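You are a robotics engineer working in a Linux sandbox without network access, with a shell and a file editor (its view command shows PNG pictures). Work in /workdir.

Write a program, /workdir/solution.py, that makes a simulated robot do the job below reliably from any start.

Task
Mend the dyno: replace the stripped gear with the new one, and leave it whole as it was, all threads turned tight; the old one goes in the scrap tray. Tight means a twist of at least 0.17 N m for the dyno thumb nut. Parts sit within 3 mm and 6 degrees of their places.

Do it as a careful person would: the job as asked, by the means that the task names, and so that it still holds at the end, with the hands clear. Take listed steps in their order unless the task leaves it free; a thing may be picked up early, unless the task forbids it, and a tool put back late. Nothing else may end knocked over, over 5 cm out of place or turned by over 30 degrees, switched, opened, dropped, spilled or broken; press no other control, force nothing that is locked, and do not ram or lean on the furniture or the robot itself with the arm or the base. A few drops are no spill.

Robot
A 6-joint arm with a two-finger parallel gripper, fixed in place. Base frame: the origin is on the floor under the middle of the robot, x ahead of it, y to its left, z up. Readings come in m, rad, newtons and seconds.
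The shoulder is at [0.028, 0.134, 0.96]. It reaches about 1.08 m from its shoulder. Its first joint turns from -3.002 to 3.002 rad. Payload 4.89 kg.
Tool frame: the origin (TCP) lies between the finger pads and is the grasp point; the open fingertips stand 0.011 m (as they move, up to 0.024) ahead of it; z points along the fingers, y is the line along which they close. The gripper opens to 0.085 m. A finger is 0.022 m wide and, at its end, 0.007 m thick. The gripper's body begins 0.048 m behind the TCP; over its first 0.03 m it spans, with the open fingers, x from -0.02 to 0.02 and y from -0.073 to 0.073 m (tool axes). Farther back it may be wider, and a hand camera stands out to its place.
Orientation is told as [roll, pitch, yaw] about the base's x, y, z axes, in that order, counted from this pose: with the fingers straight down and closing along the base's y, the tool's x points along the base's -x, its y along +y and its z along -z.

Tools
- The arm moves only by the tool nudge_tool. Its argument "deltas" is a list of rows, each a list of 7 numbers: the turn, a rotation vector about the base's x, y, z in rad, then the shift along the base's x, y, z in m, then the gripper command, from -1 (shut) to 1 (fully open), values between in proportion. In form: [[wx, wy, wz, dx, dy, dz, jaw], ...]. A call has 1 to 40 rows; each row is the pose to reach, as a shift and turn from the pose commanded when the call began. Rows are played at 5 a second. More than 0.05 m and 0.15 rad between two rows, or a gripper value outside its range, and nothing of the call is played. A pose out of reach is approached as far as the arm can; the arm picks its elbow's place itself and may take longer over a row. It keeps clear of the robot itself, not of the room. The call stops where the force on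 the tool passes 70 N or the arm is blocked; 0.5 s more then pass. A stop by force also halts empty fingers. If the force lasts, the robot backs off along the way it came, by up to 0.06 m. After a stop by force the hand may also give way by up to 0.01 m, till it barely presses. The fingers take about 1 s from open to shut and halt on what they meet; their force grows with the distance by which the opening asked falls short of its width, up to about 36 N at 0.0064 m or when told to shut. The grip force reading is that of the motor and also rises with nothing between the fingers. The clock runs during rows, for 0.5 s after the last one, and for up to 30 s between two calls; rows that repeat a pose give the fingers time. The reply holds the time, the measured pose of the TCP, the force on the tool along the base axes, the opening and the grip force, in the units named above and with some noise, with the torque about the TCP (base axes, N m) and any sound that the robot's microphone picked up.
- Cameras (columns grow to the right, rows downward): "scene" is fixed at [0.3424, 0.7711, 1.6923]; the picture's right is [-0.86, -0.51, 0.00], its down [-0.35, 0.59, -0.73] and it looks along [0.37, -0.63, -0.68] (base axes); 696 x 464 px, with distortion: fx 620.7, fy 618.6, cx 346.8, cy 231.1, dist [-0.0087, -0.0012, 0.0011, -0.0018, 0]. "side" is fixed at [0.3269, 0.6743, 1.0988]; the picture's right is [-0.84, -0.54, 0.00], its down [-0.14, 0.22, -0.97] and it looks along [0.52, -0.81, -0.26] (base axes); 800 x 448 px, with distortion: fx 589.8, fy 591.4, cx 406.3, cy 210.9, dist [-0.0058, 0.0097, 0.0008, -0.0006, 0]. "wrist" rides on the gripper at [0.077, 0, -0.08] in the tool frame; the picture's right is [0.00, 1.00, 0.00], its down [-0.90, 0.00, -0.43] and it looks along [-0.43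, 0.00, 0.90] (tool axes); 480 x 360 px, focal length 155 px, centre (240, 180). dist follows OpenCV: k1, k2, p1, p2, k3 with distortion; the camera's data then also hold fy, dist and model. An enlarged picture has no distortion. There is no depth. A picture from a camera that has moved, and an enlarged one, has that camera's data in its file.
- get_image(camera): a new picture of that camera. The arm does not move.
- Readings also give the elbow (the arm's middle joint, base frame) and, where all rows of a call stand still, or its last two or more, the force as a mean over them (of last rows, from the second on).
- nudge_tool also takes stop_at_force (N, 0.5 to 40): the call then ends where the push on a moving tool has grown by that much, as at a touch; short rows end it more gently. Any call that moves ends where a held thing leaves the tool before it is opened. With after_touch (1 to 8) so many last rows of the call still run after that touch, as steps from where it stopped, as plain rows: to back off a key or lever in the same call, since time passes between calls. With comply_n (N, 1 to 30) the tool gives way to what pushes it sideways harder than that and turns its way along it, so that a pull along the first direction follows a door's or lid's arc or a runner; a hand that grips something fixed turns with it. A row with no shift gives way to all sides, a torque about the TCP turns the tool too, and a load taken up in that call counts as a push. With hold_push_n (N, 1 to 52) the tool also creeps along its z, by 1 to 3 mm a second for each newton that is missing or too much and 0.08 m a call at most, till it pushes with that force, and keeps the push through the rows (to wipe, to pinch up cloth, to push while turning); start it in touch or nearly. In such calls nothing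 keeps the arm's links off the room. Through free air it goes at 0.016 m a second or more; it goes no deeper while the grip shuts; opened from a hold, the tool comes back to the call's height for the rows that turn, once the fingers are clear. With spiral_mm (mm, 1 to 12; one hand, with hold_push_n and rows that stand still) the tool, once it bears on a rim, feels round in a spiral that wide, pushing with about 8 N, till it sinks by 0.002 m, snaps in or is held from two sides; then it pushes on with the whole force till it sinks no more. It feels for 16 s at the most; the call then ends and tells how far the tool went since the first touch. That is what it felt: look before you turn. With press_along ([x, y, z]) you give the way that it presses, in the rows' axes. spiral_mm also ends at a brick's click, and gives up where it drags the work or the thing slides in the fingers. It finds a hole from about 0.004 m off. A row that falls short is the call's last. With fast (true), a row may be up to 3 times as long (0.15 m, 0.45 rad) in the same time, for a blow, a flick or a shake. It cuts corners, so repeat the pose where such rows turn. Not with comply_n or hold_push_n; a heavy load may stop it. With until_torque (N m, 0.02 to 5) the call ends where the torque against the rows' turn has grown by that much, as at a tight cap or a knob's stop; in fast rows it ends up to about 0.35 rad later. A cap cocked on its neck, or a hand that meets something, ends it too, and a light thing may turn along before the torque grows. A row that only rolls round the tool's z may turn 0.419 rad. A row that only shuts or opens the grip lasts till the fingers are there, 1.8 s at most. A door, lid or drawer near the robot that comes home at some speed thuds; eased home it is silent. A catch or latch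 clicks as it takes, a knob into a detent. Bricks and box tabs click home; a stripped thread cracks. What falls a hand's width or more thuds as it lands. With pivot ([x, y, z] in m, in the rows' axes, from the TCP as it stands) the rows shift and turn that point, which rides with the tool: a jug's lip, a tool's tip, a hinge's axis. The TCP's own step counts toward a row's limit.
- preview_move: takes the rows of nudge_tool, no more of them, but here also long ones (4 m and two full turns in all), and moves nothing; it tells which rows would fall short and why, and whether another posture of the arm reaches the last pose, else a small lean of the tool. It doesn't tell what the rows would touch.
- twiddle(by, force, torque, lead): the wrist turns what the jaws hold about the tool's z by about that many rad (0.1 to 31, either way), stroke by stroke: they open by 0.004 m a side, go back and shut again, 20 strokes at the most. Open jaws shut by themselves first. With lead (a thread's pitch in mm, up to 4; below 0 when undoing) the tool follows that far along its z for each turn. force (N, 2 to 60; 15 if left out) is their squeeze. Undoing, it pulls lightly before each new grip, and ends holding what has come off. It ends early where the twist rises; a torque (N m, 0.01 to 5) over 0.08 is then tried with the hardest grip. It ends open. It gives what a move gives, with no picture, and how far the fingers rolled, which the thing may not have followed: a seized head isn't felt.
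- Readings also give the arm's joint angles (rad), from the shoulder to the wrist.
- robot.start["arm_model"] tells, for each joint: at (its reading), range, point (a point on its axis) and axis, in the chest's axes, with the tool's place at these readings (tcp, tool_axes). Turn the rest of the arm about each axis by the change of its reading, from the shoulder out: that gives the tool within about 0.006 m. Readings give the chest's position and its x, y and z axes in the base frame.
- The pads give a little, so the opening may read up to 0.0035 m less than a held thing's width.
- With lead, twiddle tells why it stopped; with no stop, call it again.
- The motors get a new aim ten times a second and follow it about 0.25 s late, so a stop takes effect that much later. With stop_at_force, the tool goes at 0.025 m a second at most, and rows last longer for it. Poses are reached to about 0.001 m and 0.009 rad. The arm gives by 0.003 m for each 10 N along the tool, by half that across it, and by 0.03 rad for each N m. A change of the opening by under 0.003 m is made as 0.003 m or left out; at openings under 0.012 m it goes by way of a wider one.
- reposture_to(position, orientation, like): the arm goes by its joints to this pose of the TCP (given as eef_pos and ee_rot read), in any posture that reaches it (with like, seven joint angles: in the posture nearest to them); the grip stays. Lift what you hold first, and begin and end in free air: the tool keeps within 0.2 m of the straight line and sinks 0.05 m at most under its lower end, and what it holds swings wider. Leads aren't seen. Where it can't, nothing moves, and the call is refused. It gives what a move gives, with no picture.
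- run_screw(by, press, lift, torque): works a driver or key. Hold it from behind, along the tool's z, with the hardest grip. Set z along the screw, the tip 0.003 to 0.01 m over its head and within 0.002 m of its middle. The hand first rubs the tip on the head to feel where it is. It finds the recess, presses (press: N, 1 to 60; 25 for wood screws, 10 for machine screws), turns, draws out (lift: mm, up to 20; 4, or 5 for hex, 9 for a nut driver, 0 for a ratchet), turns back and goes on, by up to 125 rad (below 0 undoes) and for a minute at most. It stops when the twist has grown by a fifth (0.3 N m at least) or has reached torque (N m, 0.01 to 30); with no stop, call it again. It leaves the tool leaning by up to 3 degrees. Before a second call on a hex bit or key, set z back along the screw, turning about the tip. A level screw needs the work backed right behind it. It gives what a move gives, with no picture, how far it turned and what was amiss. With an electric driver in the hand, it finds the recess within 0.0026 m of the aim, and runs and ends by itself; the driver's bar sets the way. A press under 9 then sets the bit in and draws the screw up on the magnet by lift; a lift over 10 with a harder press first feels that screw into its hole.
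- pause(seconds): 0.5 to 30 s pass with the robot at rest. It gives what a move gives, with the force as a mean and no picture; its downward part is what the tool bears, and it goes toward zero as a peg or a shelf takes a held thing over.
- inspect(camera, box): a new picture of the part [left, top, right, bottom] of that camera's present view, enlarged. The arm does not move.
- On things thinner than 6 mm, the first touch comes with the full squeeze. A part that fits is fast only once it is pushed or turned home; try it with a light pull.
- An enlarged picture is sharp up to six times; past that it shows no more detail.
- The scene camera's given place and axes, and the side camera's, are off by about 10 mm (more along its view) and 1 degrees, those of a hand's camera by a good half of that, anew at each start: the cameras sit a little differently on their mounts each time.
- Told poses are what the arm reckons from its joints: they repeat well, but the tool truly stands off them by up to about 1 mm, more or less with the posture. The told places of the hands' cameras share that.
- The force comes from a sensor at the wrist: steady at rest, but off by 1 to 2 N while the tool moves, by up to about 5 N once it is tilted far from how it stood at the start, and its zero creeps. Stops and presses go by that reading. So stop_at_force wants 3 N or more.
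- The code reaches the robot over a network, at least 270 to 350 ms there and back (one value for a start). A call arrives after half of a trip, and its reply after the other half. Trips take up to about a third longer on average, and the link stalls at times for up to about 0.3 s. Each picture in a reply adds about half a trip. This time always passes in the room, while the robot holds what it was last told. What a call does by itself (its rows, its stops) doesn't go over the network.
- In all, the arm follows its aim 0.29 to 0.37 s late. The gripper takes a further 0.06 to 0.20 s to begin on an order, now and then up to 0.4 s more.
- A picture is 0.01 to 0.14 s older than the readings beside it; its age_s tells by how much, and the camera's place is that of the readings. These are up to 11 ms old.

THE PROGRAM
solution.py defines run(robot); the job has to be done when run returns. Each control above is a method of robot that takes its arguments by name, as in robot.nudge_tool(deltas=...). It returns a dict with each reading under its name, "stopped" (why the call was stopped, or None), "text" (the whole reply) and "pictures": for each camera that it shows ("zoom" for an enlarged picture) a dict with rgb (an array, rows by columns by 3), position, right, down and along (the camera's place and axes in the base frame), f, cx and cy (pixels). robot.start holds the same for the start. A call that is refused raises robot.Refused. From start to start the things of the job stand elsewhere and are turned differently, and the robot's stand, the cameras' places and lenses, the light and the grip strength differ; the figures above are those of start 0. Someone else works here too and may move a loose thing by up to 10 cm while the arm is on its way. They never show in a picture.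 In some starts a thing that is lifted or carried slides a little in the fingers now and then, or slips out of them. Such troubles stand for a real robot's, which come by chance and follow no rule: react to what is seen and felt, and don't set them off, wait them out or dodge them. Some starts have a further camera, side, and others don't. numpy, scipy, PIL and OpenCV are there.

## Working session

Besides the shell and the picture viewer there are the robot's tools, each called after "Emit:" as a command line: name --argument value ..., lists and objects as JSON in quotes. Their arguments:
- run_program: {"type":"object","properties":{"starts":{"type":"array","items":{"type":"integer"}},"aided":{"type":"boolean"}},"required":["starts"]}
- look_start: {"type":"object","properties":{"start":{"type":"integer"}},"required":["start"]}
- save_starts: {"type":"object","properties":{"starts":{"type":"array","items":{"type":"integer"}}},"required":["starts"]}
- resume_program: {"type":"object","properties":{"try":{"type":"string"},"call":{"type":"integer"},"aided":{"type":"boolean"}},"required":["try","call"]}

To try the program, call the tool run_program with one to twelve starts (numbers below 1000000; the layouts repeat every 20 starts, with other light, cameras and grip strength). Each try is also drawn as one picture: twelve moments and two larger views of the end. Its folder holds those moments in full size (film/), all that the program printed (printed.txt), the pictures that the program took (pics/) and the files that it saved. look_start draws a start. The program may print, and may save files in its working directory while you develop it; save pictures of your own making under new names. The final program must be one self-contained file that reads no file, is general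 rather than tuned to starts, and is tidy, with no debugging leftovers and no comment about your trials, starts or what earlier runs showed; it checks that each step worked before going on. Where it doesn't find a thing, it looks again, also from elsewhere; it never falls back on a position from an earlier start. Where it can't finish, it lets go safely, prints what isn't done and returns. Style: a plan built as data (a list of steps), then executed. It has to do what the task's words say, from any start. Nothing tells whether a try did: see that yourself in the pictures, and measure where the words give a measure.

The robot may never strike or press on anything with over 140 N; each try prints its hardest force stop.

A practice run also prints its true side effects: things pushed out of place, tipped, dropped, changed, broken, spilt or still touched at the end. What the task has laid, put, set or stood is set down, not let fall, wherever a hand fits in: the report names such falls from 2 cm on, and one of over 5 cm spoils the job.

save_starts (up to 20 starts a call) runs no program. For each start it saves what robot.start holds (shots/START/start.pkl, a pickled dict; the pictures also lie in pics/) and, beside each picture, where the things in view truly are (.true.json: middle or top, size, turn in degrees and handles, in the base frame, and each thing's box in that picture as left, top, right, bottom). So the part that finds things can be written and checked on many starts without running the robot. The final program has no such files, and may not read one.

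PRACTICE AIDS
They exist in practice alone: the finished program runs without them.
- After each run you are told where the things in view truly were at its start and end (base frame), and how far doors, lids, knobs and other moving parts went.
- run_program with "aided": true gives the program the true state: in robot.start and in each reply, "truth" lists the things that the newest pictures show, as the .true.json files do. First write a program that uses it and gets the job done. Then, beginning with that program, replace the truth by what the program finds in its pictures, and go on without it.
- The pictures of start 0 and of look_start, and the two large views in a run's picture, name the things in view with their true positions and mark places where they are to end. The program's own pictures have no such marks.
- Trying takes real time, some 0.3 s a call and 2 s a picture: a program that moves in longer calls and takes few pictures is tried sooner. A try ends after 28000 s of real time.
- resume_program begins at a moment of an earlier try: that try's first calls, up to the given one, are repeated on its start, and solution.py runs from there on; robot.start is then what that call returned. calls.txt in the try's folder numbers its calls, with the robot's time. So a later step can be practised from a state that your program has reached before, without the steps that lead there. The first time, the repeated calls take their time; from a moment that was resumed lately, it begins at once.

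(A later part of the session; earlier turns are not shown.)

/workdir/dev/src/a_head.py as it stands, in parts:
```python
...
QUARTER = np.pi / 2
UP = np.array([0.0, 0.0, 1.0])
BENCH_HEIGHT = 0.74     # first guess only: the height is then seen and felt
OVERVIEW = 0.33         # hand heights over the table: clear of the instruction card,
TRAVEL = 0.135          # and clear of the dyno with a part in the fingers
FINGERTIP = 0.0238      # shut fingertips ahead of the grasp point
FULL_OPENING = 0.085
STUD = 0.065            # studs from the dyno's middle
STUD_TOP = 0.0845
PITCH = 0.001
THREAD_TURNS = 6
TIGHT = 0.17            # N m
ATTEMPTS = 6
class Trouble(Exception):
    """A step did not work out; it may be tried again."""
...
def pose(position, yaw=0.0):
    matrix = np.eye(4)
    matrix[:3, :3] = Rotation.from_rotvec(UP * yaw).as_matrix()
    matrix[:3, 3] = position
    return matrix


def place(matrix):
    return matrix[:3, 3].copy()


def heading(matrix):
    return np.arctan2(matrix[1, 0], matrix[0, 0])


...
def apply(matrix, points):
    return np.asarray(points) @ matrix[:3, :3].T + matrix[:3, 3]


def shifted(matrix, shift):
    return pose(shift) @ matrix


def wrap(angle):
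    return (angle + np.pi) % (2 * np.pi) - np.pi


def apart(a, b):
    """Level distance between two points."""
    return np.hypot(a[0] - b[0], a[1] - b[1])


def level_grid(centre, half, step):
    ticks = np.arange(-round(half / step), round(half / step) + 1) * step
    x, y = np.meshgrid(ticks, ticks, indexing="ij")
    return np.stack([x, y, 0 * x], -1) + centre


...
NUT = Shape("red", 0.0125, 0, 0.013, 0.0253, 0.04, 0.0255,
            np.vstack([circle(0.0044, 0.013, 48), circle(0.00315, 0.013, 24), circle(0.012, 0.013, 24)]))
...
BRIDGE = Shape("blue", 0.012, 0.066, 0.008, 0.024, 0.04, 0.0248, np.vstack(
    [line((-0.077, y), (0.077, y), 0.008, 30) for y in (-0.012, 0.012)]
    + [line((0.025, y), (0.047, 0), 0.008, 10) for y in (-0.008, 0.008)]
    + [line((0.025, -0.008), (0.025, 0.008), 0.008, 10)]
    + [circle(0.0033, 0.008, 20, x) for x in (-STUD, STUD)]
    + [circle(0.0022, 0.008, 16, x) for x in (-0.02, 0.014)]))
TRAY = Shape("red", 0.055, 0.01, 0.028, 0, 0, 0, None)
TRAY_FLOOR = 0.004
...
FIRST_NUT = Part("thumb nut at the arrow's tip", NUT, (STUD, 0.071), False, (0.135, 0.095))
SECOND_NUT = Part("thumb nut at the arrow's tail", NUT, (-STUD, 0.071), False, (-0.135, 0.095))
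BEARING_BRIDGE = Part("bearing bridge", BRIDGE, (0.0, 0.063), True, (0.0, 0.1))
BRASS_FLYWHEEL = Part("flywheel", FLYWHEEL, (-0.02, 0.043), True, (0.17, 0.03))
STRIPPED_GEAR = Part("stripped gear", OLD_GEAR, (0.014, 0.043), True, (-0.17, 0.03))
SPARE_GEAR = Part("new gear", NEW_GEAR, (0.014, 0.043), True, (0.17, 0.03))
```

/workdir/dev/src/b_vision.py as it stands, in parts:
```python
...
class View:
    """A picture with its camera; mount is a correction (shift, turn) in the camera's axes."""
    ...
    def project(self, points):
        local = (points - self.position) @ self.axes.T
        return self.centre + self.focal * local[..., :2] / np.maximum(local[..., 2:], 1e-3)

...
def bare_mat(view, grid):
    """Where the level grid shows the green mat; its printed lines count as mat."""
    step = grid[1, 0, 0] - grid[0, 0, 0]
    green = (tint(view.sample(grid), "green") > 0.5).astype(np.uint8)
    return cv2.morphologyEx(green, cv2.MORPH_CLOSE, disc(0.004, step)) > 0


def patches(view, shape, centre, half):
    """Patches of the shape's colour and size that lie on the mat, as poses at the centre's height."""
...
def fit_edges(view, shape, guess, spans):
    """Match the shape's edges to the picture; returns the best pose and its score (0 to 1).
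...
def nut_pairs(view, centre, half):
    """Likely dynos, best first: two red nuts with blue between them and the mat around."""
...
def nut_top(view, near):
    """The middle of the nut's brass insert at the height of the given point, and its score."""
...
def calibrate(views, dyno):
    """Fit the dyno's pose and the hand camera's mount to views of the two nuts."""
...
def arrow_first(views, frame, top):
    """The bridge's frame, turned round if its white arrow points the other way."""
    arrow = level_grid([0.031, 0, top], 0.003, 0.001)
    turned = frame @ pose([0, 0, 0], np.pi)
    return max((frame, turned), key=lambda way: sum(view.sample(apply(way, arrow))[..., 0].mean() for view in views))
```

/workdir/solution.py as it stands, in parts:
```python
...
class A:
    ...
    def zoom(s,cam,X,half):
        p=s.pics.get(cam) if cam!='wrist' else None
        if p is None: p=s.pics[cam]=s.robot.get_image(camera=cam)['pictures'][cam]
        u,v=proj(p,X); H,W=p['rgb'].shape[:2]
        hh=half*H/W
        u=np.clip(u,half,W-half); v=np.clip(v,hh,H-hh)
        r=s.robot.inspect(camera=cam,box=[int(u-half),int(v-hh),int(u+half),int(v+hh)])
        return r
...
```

```bash
cd /workdir/dev/src
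python3 - <<'E'
s=open('b_vision.py').read()
s=s.replace("step = grid[1, 0, 0] - grid[0, 0, 0]","step = apart(grid[1, 0], grid[0, 0])")
open('b_vision.py','w').write(s)
E
cat > c_hand.py <<'E'
# ---------------------------------------------------------------- moving

class Hand:
    """The arm and its gripper, moved to absolute poses."""

    def __init__(self, robot):
        self.robot = robot
        self.read(robot.start)
        self.aim = self.actual          # the pose last commanded
        self.arrivals = 1               # free arrivals that this aim has been averaged over
        self.opening = FULL_OPENING
        self.mount = np.zeros(6)
        camera = View(robot.start["pictures"]["wrist"])
        self.camera = camera, self.actual

    def read(self, reply):
        self.reply = reply
        self.actual = pose(reply["eef_pos"])
        self.actual[:3, :3] = Rotation.from_euler("xyz", reply["ee_rot"]).as_matrix()
        return reply["stopped"]

    def adopt(self, reply):
        """Take over the pose in which one of the robot's own routines ended."""
        stop = self.read(reply)
        self.aim, self.arrivals = self.actual, 0
        return stop

    def row(self, turn=(0, 0, 0), shift=(0, 0, 0)):
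        return [float(v) for v in (*turn, *shift, 2 * self.opening / FULL_OPENING - 1)]

    def towards(self, target):
        turn = Rotation.from_matrix(target[:3, :3] @ self.aim[:3, :3].T).as_rotvec()
        return turn, place(target) - place(self.aim)

    def advance(self, turn, shift):
        self.aim = shifted(self.aim, shift)
        self.aim[:3, :3] = Rotation.from_rotvec(turn).as_matrix() @ self.aim[:3, :3]

    def move(self, target, step=0.025, **limits):
        """Go straight to the target; returns why the arm stopped short, or None."""
        turn, shift = self.towards(target)
        distance = np.linalg.norm(shift)
        count = int(max(1, np.ceil(distance / step), np.ceil(np.linalg.norm(turn) / 0.12)))
        for done in range(0, count, 39):
            parts = np.arange(1, min(39, count - done) + 1) / count
            rows = [self.row(turn * part, shift * part) for part in (*parts, parts[-1])]
            stop = self.read(self.robot.nudge_tool(deltas=rows, **limits))
            if stop:
                if "row's line" in stop and distance > 0:
                    part = (place(self.actual) - place(self.aim)) @ shift / distance ** 2
                    self.advance(turn * np.clip(part, 0, 1), shift * part)
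                else:
                    self.adopt(self.reply)
                if "left the tool" in stop:
                    raise Trouble("it slipped out of the fingers")
                return stop
            self.advance(turn * parts[-1], shift * parts[-1])
        if distance > 0.02 and not limits:
            self.arrivals = min(self.arrivals + 1, 4)
            self.advance(*(part / self.arrivals for part in self.towards(self.actual)))
        return None

    def go(self, target, step=0.025, **limits):
        if self.move(target, step, **limits):
            raise Trouble("the hand met something on its way")

    def at_height(self, height):
        return shifted(self.aim, UP * (height - self.aim[2, 3]))

    def travel(self, target, level):
        """Go to the target without moving sideways below the given level."""
        if self.aim[2, 3] < level - 0.002:
            self.go(self.at_height(level))
        self.go(shifted(target, UP * max(0, level - target[2, 3])))
        if target[2, 3] < level - 0.002:
            self.go(target)

    def feel_down(self, expected, above, below, force=4):
        """Sink onto something at about the expected height; returns the height reached."""
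        if self.aim[2, 3] < expected + above or not self.move(self.at_height(expected + above), 0.005, stop_at_force=6):
            self.move(self.at_height(expected - below), 0.001, stop_at_force=force)
        return self.actual[2, 3]

    def spiral(self, push=8, width=4):
        return self.adopt(self.robot.nudge_tool(deltas=[self.row()] * 3, hold_push_n=push, spiral_mm=width))

    def twiddle(self, **arguments):
        stop = self.adopt(self.robot.twiddle(**arguments))
        self.opening = 0.0 if self.reply["finger_force"] > 5 else self.width
        return stop or ""

    def fingers(self, opening):
        self.opening = opening
        if self.read(self.robot.nudge_tool(deltas=[self.row()] * 3)):
            self.adopt(self.reply)

    @property
    def width(self):
        return self.reply["gripper_width"]

    def glance(self):
        return View(self.robot.get_image(camera="wrist")["pictures"]["wrist"], self.mount)

    def look(self, frame, half_x, half_y, height):
        """An enlarged picture of the box that stands on the frame's origin."""
        camera, first_pose = self.camera
        corners = [[x, y, z] for x in (-half_x, half_x) for y in (-half_y, half_y) for z in (0, height)]
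        pixels = camera.project(apply(first_pose @ np.linalg.inv(self.actual) @ frame, corners))
        size = np.array(camera.rgb.shape[1::-1])
        half = size / 2 * np.clip(((np.ptp(pixels, axis=0) + 12) / size).max(), 1 / 6, 1)
        middle = np.clip((pixels.min(0) + pixels.max(0)) / 2, half, size - half)
        box = [int(round(v)) for v in (*(middle - half), *(middle + half))]
        return View(self.robot.inspect(camera="wrist", box=box)["pictures"]["zoom"], self.mount)


def hand_outline(opening):
    """Points on the hand's outside, in its own frame: fingers, knuckles, body and camera."""
    layers = [(0.011, opening / 2 + 0.007, -0.023), (0.011, opening / 2 + 0.012, 0.008),
              (0.018, opening / 2 + 0.028, 0.022), (0.02, 0.06 + 0.15 * opening, 0.05), (0.04, 0.04, 0.075)]
    points = [[sx * x, sy * y, z] for x, y, z in layers for sx in (-1, 0, 1) for sy in (-1, 1)]
    return np.array(points + [[x, y, z] for x, z in ((-0.1, 0.075), (-0.07, 0.06), (0.06, 0.085)) for y in (-0.025, 0.025)])


E
cat > d_job.py <<'E'
# ---------------------------------------------------------------- the job

# Hand poses about the dyno: away from the robot, along the dyno, over the table, yaw.
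MEASURING_POSES = [(-0.01, 0, 0.15, 0), (-0.02, 0.04, 0.19, QUARTER / 2), (0, 0.06, 0.17, QUARTER),
                   (-0.04, 0, 0.22, 0), (-0.02, -0.04, 0.19, -QUARTER / 2), (0, -0.06, 0.17, -QUARTER)]
LOOKOUTS = [(-0.08, 0, 0.26, 0), (-0.08, 0.2, 0.26, 0), (-0.08, -0.2, 0.26, 0),
            (0, 0.1, OVERVIEW, 0), (0, -0.1, OVERVIEW, 0)]


class Job:
    def __init__(self, robot):
        self.robot = robot
        self.hand = Hand(robot)
        self.dyno = None        # its frame, on the table
        self.bench = None       # the same, turned so that x points away from the robot
        self.mounted = {FIRST_NUT, SECOND_NUT, BEARING_BRIDGE, BRASS_FLYWHEEL, STRIPPED_GEAR}
        self.loose = {}         # part: where it was last seen
        self.carried = None     # the part in the fingers,
        self.hold = None        # and its pose in the hand's frame

    # ---- places

    @property
    def table(self):
        return self.dyno[2, 3]

    def set_dyno(self, frame):
        self.dyno = frame
        self.bench = max((frame @ pose([0, 0, 0], turn) for turn in (QUARTER, -QUARTER)),
                         key=lambda way: way[:2, 0] @ way[:2, 3])

    def on_bench(self, x, y, z, yaw=0.0):
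        return self.bench @ pose([x, y, z], yaw)

    def seat(self, part):
        return self.dyno @ pose([part.seat[0], 0, part.seat[1]])

    def working_pose(self, part):
        """The hand's pose when it holds the part on its seat."""
        return pose(place(self.seat(part)) + UP * part.shape.grip, heading(self.bench) + QUARTER * part.crosswise)

    def travel(self, target):
        self.hand.travel(target, self.table + TRAVEL)

    def hover(self, target):
        self.travel(shifted(target, UP * (self.table + TRAVEL - target[2, 3])))

    def rise(self):
        if self.hand.aim[2, 3] < self.table + TRAVEL - 0.002:
            self.hand.go(self.hand.at_height(self.table + TRAVEL))

    def clearance(self, target, opening, part):
        """How far the hand at the target stays from the dyno, the card behind it and the loose parts."""
        world = apply(target, hand_outline(opening))
        x, y, z = apply(np.linalg.inv(self.bench), world).T
        gaps = [np.max([abs(x) - 0.043, abs(y) - 0.095, z - 0.045], 0),
                np.max([abs(x) - 0.025, abs(y) - 0.078, z - 0.086], 0),
                0.069 + 0.32 * z - x]
        for other, seen in self.loose.items():
            if other is not part:
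                x, y, z = apply(np.linalg.inv(seen), world).T
                beside = np.hypot(np.maximum(abs(x) - other.shape.reach, 0), y) - other.shape.radius
                gaps.append(np.maximum(beside, z - other.shape.height))
        return np.min(gaps)

    def grasp_pose(self, part, seen):
        """The upright grasp of a loose part that leaves the hand most room."""
        facing = heading(self.bench)
        if part.shape.reach:
            turns = sorted((wrap(heading(seen) + flip - facing) for flip in (0, np.pi)), key=lambda t: abs(t - 0.5))
        else:
            turns = sorted(np.radians(np.arange(-90, 91, 15)), key=abs)
        poses = [pose(place(seen) + UP * part.shape.grip, facing + turn) for turn in turns]
        return max(poses, key=lambda target: min(0.012, self.clearance(target, part.shape.opening, part)))

    def free_spot(self, shape, wish):
        """The bare place on the mat nearest to the wished one with room for the shape and the hand."""
        step = 0.004
        local = level_grid(np.zeros(3), 0.42, step)
        grid = apply(self.bench, local)
        x, y = local[..., 0], local[..., 1]
        clear_of_dyno = (x <= 0) & (np.hypot(x, np.maximum(abs(y) - 0.077, 0)) > 0.094)
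        wished = apply(self.dyno, [wish[0], 0, 0]) - self.bench[:3, 0] * wish[1]
        for lookout in (None, *LOOKOUTS):
            if lookout:
                self.travel(self.on_bench(*lookout))
            bare = np.pad(bare_mat(self.hand.glance(), grid), 1).astype(np.uint8)
            room = cv2.distanceTransform(bare, cv2.DIST_L2, 5)[1:-1, 1:-1] * step
            room = cv2.erode(room, np.ones((1, 2 * round(shape.reach / step) + 1), np.uint8))
            spots = grid[clear_of_dyno & (room > shape.radius + 0.024)]
            if len(spots):
                return pose(spots[np.linalg.norm(spots - wished, axis=1).argmin()], heading(self.dyno))
        raise Trouble("there is no free place on the mat")

    # ---- getting to know the dyno

    def find_dyno(self):
        hand = self.hand
        nut_height = FIRST_NUT.seat[1] + NUT.height
        level = BENCH_HEIGHT + OVERVIEW
        area = np.array([0.7, 0.1, BENCH_HEIGHT + nut_height])
        for vantage in (None, (0.5, 0.1), (0.6, 0.35), (0.6, -0.15)):
            if vantage:
                hand.travel(pose([*vantage, level]), level)
            pictures = [self.robot.get_image(camera=name)["pictures"][name] for name in ("scene", "wrist")]
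            pairs = [pair for picture in pictures for pair in nut_pairs(View(picture), area, 0.6)]
            for _, a, b in sorted(pairs, key=lambda pair: -pair[0])[:3]:
                middle = (a + b) / 2
                hand.travel(pose([middle[0] - 0.05, middle[1], level]), level)
                view = hand.look(pose(middle), 0.1, 0.14, 0)
                for _, a, b in nut_pairs(view, middle, 0.15)[:2]:
                    (a, first), (b, second) = nut_top(view, a), nut_top(view, b)
                    scale = 2 * STUD / max(apart(a, b), 1e-3)
                    if min(first, second) > 0.35 and abs(scale - 1) < 0.2:
                        middle = view.position + ((a + b) / 2 - view.position) * scale
                        self.set_dyno(pose(middle - UP * nut_height, np.arctan2(*(a - b)[1::-1])))
                        return
        raise Trouble("the dyno is not to be seen")

    def feel_table(self):
        spot = self.free_spot(NUT, (0, 0.11))
        self.hand.opening = 0.0
        self.travel(pose(place(spot) + UP * 0.07, heading(self.bench)))
        height = self.hand.feel_down(self.table + FINGERTIP, 0.016, 0.02) - FINGERTIP
        touched = self.hand.reply["stopped"]
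        self.rise()
        if not touched or height > self.table + 0.014:
            raise Trouble("the table is not where it was seen")
        self.set_dyno(shifted(self.dyno, UP * (height - self.table)))

    def measure_dyno(self):
        self.hand.opening = FULL_OPENING
        views = []
        for viewpoint in MEASURING_POSES:
            self.travel(self.on_bench(*viewpoint))
            views.append(self.hand.look(self.dyno, 0.095, 0.04, 0.075))
        frame, self.hand.mount = calibrate(views, self.dyno)
        self.set_dyno(arrow_first(views, frame, BEARING_BRIDGE.seat[1] + BRIDGE.height))

    # ---- finding and taking parts

    def close_up(self, shape, frame, margin):
        return self.hand.look(frame, shape.radius + shape.reach + margin, shape.radius + margin, shape.height)

    def sightings(self, shape, near):
        """Patches that may be the shape, from over its last place and then from all lookouts."""
        vantages = [self.on_bench(*lookout) for lookout in LOOKOUTS]
        if near is not None:
            vantages.insert(0, pose([near[0], near[1], self.table + TRAVEL], heading(self.bench)))
        for vantage in vantages:
            self.travel(vantage)
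            found = patches(self.hand.glance(), shape, np.array([*vantage[:2, 3], self.table]), 0.42)
            yield from sorted(found, key=lambda seen: apart(place(seen), place(vantage) if near is None else near))

    def is_another(self, part, seen):
        others = {**{other: self.seat(other) for other in self.mounted}, **self.loose}
        return any(other is not part and other.shape is part.shape
                   and apart(place(there), place(seen)) < (0.07 if other in self.mounted else 0.02)
                   for other, there in others.items())

    def locate(self, part):
        """Find a loose part on the mat, ending with the hand over it."""
        shape = part.shape
        self.hand.opening = 0.06
        near = place(self.loose[part]) if part in self.loose else None
        for rough in self.sightings(shape, near):
            x, y, _ = apply(np.linalg.inv(self.bench), place(rough))
            if x > 0.16 or abs(y) > 0.5 or self.is_another(part, rough):
                continue
            target = self.grasp_pose(part, rough)
            self.travel(shifted(target, UP * 0.065))
            view = self.close_up(shape, rough, 0.015)
            for nearer in patches(view, shape, place(rough), shape.radius + shape.reach + 0.03):
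                if shape.reach:
                    nearer = arrow_first([view], nearer, shape.height)
                span = (0.005, 0.003, 0, 0, 0, 0.04) if shape.reach else (0.007, 0.007, 0, 0, 0, 0)
                seen, score = fit_edges(view, shape, nearer, span)
                LOG("locate", part.name, seen, score)
                if score > 0.15:
                    self.loose[part] = seen
                    return seen
        raise Trouble(f"the {part.name} is not to be seen")

    def holds(self, shape):
        return abs(self.hand.width - shape.width) < 0.003

    def grasp(self, part, target, seen):
        hand = self.hand
        hand.opening = part.shape.opening
        hand.go(shifted(target, UP * 0.03))
        hand.go(target, 0.003, stop_at_force=6)
        hand.fingers(0.0)
        self.carried = part
        if not self.holds(part.shape):
            raise Trouble("the fingers missed it")
        self.hold = np.linalg.inv(hand.actual) @ seen
        self.hold[1, 3] = 0

    def check_hold(self):
        """See how the part sits in the fingers."""
        shape = self.carried.shape
        expected = self.hand.actual @ self.hold
        view = self.close_up(shape, expected, 0.006)
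        if not shape.reach:
            expected = self.hand.actual @ pose(place(self.hold))
        seen, score = fit_edges(view, shape, expected, (0.008, 0.0015, 0, 0, 0, 0.02 if shape.reach else 0))
        full, more = fit_edges(view, shape, seen, (0.001, 0.001, 0.004, 0, 0.15, 0))
        LOG("hold", self.carried.name, seen, score, np.linalg.inv(self.hand.actual) @ seen, np.linalg.inv(self.hand.actual) @ full, more)
        if score < 0.1:
            raise Trouble("it has shifted in the fingers")
        self.hold = np.linalg.inv(self.hand.actual) @ seen

    def unscrew(self, nut):
        hand = self.hand
        target = self.working_pose(nut)
        hand.opening = NUT.opening
        self.hover(target)
        for turns in range(THREAD_TURNS + 4):
            raised = UP * PITCH * min(turns, THREAD_TURNS)
            hand.go(shifted(target, raised), 0.005, stop_at_force=8)
            if "come off" in hand.twiddle(by=-2 * np.pi, lead=-1000 * PITCH, force=30):
                self.carried = nut
                self.hold = pose([0, 0, -NUT.grip])
                return
        raise Trouble("the nut does not come off")

    def fetch(self, part):
        """Take the part from the dyno or from the mat and raise it to travelling height."""
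        hand = self.hand
        if self.carried is part:
            return
        if part not in self.mounted:
            seen = self.locate(part)
            self.grasp(part, self.grasp_pose(part, seen), seen)
            self.check_hold()
        elif part.shape is NUT:
            self.unscrew(part)
        else:
            hand.opening = part.shape.opening
            self.hover(self.working_pose(part))
            self.grasp(part, self.working_pose(part), self.seat(part))
        if part in self.mounted:
            self.loose[part] = self.seat(part)
            self.mounted.discard(part)
            hand.go(hand.at_height(self.table + STUD_TOP + part.shape.grip), 0.004, stop_at_force=20)
        self.rise()
        if not self.holds(part.shape):
            raise Trouble("it slipped out of the fingers")

    # ---- putting parts down

    def carry_over(self, goal, yaw):
        """Bring the carried part over the goal; returns the hand's height for setting it down."""
        if self.carried.shape.reach:
            yaw = heading(self.bench) + wrap(heading(goal) - heading(self.hold) - heading(self.bench))
        target = pose([0, 0, 0], yaw)
        target[:3, 3] = place(goal) - apply(target, place(self.hold))
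        self.hover(target)
        return target[2, 3]

    def release(self):
        part, self.carried = self.carried, None
        self.loose[part] = self.hand.actual @ self.hold
        self.hand.fingers(part.shape.opening)
        self.rise()

    def lay_on(self, goal, yaw):
        height = self.carry_over(goal, yaw)
        self.hand.go(self.hand.at_height(height + 0.04))
        reached = self.hand.feel_down(height, 0.008, 0.006)
        LOG("laid", (reached - height) * 1e3)
        if reached > height + 0.012 or not self.hand.reply["stopped"]:
            raise Trouble("it did not come down as expected")
        self.release()

    def set_aside(self, part):
        self.fetch(part)
        self.lay_on(self.free_spot(part.shape, part.aside), heading(self.bench))

    def find_tray(self, near=None):
        for rough in self.sightings(TRAY, near):
            self.travel(pose(place(rough) + UP * (TRAVEL + 0.04) + self.bench[:3, 0] * 0.02, heading(self.bench)))
            for seen in patches(self.hand.glance(), TRAY, place(rough), 0.13):
                return seen
        raise Trouble("the scrap tray is not to be seen")

    def scrap(self, part):
        tray = self.find_tray() if self.carried is None else None
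        self.fetch(part)
        tray = self.find_tray(None if tray is None else place(tray))
        LOG("tray", tray)
        self.lay_on(shifted(tray, UP * TRAY_FLOOR), heading(self.bench))

    def fit(self, part):
        """Put the part on its pin or studs."""
        hand = self.hand
        self.fetch(part)
        goal = self.seat(part)
        yaw = heading(self.working_pose(part))
        if part.shape is NUT:
            goal = shifted(goal, UP * PITCH * THREAD_TURNS)
        self.carry_over(goal, yaw)
        self.check_hold()
        seated = self.carry_over(goal, yaw)
        tip = self.table + (STUD_TOP if part.shape in (NUT, BRIDGE) else 0.07) - goal[2, 3]
        hand.go(hand.at_height(seated + tip + 0.008), 0.01)
        for _ in range(3):
            gap = hand.feel_down(seated, tip + 0.008, 0.004) - seated
            LOG("gap", gap * 1e3, (place(hand.actual @ self.hold) - place(goal)) * 1e3)
            if gap < 0.003:
                break
            hand.spiral()
            LOG("spiral", (place(hand.actual @ self.hold) - place(goal)) * 1e3)
            if hand.actual[2, 3] - seated < 0.003:
                break
        else:
            raise Trouble("it does not go onto its seat")
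        self.release()
        self.mounted.add(part)
        del self.loose[part]

    def tighten(self, nut):
        hand = self.hand
        target = self.working_pose(nut)
        hand.opening = NUT.opening
        self.hover(target)
        for turns in range(THREAD_TURNS + 4):
            raised = UP * PITCH * max(THREAD_TURNS - turns - 1, 0)
            hand.go(shifted(target, raised), 0.005, stop_at_force=8)
            if "twist" in hand.twiddle(by=2 * np.pi, lead=1000 * PITCH, torque=0.28, force=15):
                break
        else:
            raise Trouble("the nut does not draw tight")
        hand.go(target, 0.005)
        hand.fingers(0.0)
        free = hand.reply["torque"][2]
        for _ in range(30):
            hand.go(hand.aim @ pose([0, 0, 0], -0.025))
            twist = hand.reply["torque"][2] - free
            if twist > 1.6 * TIGHT:
                break
        LOG("twist", twist, _, free)
        hand.fingers(NUT.opening)
        self.rise()
        if twist < 1.2 * TIGHT:
            raise Trouble("the nut is not tight")

    def withdraw(self):
        self.hand.opening = FULL_OPENING
        self.travel(self.on_bench(-0.12, 0, 0.28))

    def recover(self):
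        """After trouble: keep a part that is still held well, else let go, and get clear."""
        if self.carried and not self.holds(self.carried.shape):
            self.loose[self.carried] = self.hand.actual
            self.hand.fingers(max(self.carried.shape.opening, min(self.hand.width + 0.01, FULL_OPENING)))
            self.carried = None
        if self.dyno is not None:
            self.rise()


E
cat > e_plan.py <<'E'
PLAN = [
    ("find the dyno", Job.find_dyno),
    ("feel the table's height", Job.feel_table),
    ("measure the dyno", Job.measure_dyno),
    ("take off the first nut", Job.set_aside, FIRST_NUT),
    ("take off the second nut", Job.set_aside, SECOND_NUT),
    ("take off the bridge", Job.set_aside, BEARING_BRIDGE),
    ("take off the flywheel", Job.set_aside, BRASS_FLYWHEEL),
    ("put the stripped gear in the scrap tray", Job.scrap, STRIPPED_GEAR),
    ("fit the new gear", Job.fit, SPARE_GEAR),
    ("fit the flywheel", Job.fit, BRASS_FLYWHEEL),
    ("fit the bridge", Job.fit, BEARING_BRIDGE),
    ("put on the first nut", Job.fit, FIRST_NUT),
    ("tighten the first nut", Job.tighten, FIRST_NUT),
    ("put on the second nut", Job.fit, SECOND_NUT),
    ("tighten the second nut", Job.tighten, SECOND_NUT),
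    ("take the hand away", Job.withdraw),
]


def carry_out(job, title, action, *arguments):
    """Do one step of the plan, trying again after trouble; tells whether it is done."""
    for attempt in range(ATTEMPTS):
        try:
            if attempt:
                job.recover()
            action(job, *arguments)
        except (Trouble, job.robot.Refused) as trouble:
            print(f"{title}: {trouble}")
            LOG("trouble")
        else:
            print(f"{title}: done")
            return True
    return False


def run(robot):
    job = Job(robot)
    for index, step in enumerate(PLAN):
        if not carry_out(job, *step):
            print("Not done: " + "; ".join(title for title, *_ in PLAN[index:]))
            return
    print("The dyno is mended.")
E
cat > z_debug.py <<'E'


# ======== practice only
import pickle as _pk
np.set_printoptions(precision=2, suppress=True, linewidth=200)
_S = {"truth": None, "n": 0, "robot": None, "job": None}
_NAMES = {"thumb": "thumb nut", "bridge": "bridge", "flywheel": "flywheel", "stripped": "stripped", "new": "new gear"}
def _fmt(x):
    if isinstance(x, np.ndarray) and x.shape == (4, 4):
        return "<%.1f %.1f %.1f|%.3f %.3f %.3f>" % (*(x[:3, 3] * 1e3), *Rotation.from_matrix(x[:3, :3]).as_euler("xyz"))
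    if isinstance(x, (float, np.floating)): return "%.3f" % x
    return str(x)
def _truth(key=None):
    for t in _S["truth"] or []:
        if (key is None or key in t["name"]) and "foot_top_z" in t and "centre" in t:
            print("        T", t["name"], t["centre"], t["yaw"], t.get("tilt"), t.get("foot_top_z"))
def LOG(tag, *a):
    print("    #%d" % _S["n"], tag, *[_fmt(x) for x in a])
    if tag == "trouble" and _S["truth"] is not None:
        _S["robot"].get_image(camera="scene"); _truth()
    elif a and isinstance(a[0], str):
        for k, v in _NAMES.items():
            if k in a[0]: _truth(v)
class _Proxy:
    def __init__(s, robot): s._r = robot; s.start = robot.start; s.Refused = robot.Refused; s.calls = []
    def __getattr__(s, name):
        f = getattr(s._r, name)
        def call(**kw):
            _S["n"] += 1
            j = _S["job"]
            if j is not None and name in ("get_image", "inspect"):
                _S.setdefault("states", {})[_S["n"]] = dict(dyno=j.dyno, mount=j.hand.mount, actual=j.hand.actual, hold=j.hold, carried=j.carried and j.carried.name)
            r = f(**kw)
            if r.get("truth") is not None: _S["truth"] = r["truth"]
            if "eef_pos" in r:
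                d = kw.get("deltas")
                s.calls.append("%d %s %s %s -> p%s r%s F%s T%s w%.4f ff%.0f %s %s" % (_S["n"], name, "" if d is None else "%dx%s" % (len(d), np.round(np.array(d[-1]) * [1, 1, 1, 1e3, 1e3, 1e3, 1], 2)),
                    {k: v for k, v in kw.items() if k != "deltas"} or "", r["eef_pos"], r["ee_rot"], r["wrist_force"], r["torque"], r["gripper_width"], r["finger_force"], (r["stopped"] or "")[:50],
                    " ".join(l for l in r["text"].split("\n") if l.startswith(("sound", "fingers rolled", "the tool went", "heard")))))
            else: s.calls.append("%d %s %s" % (_S["n"], name, kw))
            return r
        return call
_run, _init = run, Job.__init__
def _job_init(self, robot):
    _init(self, robot); _S["job"] = self
Job.__init__ = _job_init
def run(robot):
    p = _S["robot"] = _Proxy(robot)
    try: _run(p)
    finally:
        open("log.txt", "w").write("\n".join(p.calls))
        _pk.dump(_S.get("states"), open("states.pkl", "wb"))
E
cat > ../build.sh <<'E'
#!/bin/sh
# build.sh [final]
cd /workdir/dev/src
cat a_head.py b_vision.py > ../vis.py
if [ "$1" = final ]; then cat a_head.py b_vision.py c_hand.py d_job.py e_plan.py | grep -v '^ *LOG(' > ../../solution.py
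else cat a_head.py b_vision.py c_hand.py d_job.py e_plan.py z_debug.py > ../../solution.py; fi
python3 -m py_compile ../../solution.py
E
chmod +x ../build.sh; ../build.sh; cd /workdir
```

```text
(no output)
```

Emit:
run_program --starts '[0]' --aided true

```text
start 0: the program ran to its end; ended at 1402 s after 275 calls; force stops 0; side effects: none; picture: runs/015_start0/film.png
truly, at the start (base frame, m): new gear middle [0.727, 0.253, 0.749], turned 157.0 degrees; brass flywheel middle [0.815, 0.075, 0.792], turned -90.0 degrees; bearing bridge middle [0.815, 0.095, 0.807], turned -90.0 degrees; dyno thumb nut middle [0.815, 0.16, 0.818], turned -90.0 degrees; dyno thumb nut middle [0.815, 0.03, 0.818], turned -90.0 degrees; stripped gear middle [0.815, 0.109, 0.792], turned -90.0 degrees; scrap tray inside top [0.828, -0.211, 0.744], turned -75.0 degrees
truly, at the end (base frame, m): new gear middle [0.815, 0.109, 0.792], turned -113.0 degrees; brass flywheel middle [0.815, 0.075, 0.792], turned -90.0 degrees; bearing bridge middle [0.815, 0.094, 0.807], turned -90.0 degrees; dyno thumb nut middle [0.815, 0.16, 0.818], turned -114.0 degrees; dyno thumb nut middle [0.815, 0.03, 0.818], turned -123.0 degrees; stripped gear middle [0.831, -0.211, 0.753], turned 180.0 degrees; scrap tray inside top [0.828, -0.211, 0.744], turned -75.0 degrees; dyno leaflet middle [0.992, 0.038, 0.883], turned -88.0 degrees; scrap tray middle [0.828, -0.211, 0.754], turned -75.0 degrees
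 hold bearing bridge <713.2 94.8 740.0|0.000 0.000 1.567> 0.786 <7.6 1.0 -24.2|0.003 0.000 -0.002> <8.0 1.0 -24.6|0.003 -0.000 -0.002> 0.790
        T bearing bridge [0.714, 0.095, 0.744] -90.0 0 [0.74, 0.748]
    #165 hold bearing bridge <814.9 94.2 850.6|-0.002 -0.000 1.568> 0.748 <6.6 0.5 -24.2|0.003 0.000 -0.001> <7.0 0.5 -24.6|0.003 0.001 -0.001> 0.756
        T bearing bridge [0.816, 0.095, 0.855] -90.0 0 [0.851, 0.859]
    #169 gap 21.002 [ 0.14 -0.53 21.  ]
    #170 spiral [ 0.92 -1.91  0.29]
fit the bridge: done
    #177 locate thumb nut at the arrow's tip <789.7 270.6 740.0|0.000 0.000 0.000> 0.677
        T dyno thumb nut [0.791, 0.271, 0.746] -90.0 0 [0.74, 0.753]
        T dyno thumb nut [0.72, -0.041, 0.746] -90.0 0 [0.74, 0.753]
    #181 hold thumb nut at the arrow's tip <789.8 270.6 740.0|0.006 0.003 -0.000> 0.666 <0.2 0.1 -25.9|0.000 0.000 0.000> <0.1 0.1 -25.6|0.000 -0.009 0.000> 0.669
        T dyno thumb nut [0.791, 0.27, 0.747] -90.0 1 [0.74, 0.753]
        T dyno thumb nut [0.72, -0.041, 0.746] -90.0 0 [0.74, 0.753]
    #184 hold thumb nut at the arrow's tip <814.4 160.5 849.1|0.000 -0.002 0.002> 0.660 <-0.3 0.1 -25.9|-0.000 0.000 -0.000> <-0.3 0.1 -25.9|-0.000 -0.004 -0.000> 0.660
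        T dyno thumb nut [0.816, 0.16, 0.856] -90.0 1 [0.849, 0.863]
        T dyno thumb nut [0.72, -0.041, 0.746] -90.0 0 [0.74, 0.753]
    #188 gap 0.299 [-0.68  0.07  0.3 ]
put on the first nut: done
    #210 twist 0.340 2 -0.010
tighten the first nut: done
    #217 locate thumb nut at the arrow's tail <718.9 -40.8 740.0|0.000 0.000 0.322> 0.698
        T dyno thumb nut [0.815, 0.16, 0.818] -114.0 0 [0.811, 0.824]
        T dyno thumb nut [0.72, -0.041, 0.746] -90.0 0 [0.74, 0.753]
    #221 hold thumb nut at the arrow's tail <718.5 -40.9 740.0|0.005 -0.003 -0.002> 0.703 <-0.5 -0.0 -25.6|-0.000 0.000 0.000> <-1.0 -0.1 -25.0|-0.000 -0.001 0.000> 0.706
        T dyno thumb nut [0.815, 0.16, 0.818] -114.0 0 [0.811, 0.824]
        T dyno thumb nut [0.72, -0.041, 0.747] -90.0 0 [0.74, 0.753]
    #224 hold thumb nut at the arrow's tail <814.6 29.6 849.4|-0.005 -0.004 0.007> 0.665 <-0.5 -0.0 -25.6|0.000 0.000 0.000> <-0.2 0.0 -26.1|0.000 0.004 0.000> 0.669
        T dyno thumb nut [0.815, 0.16, 0.818] -114.0 0 [0.811, 0.824]
        T dyno thumb nut [0.816, 0.03, 0.856] -90.0 1 [0.849, 0.862]
    #228 gap 0.900 [-0.6   0.09  0.9 ]
put on the second nut: done
    #272 twist 0.280 24 0.130
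tighten the second nut: done
take the hand away: done
The dyno is mended.
```

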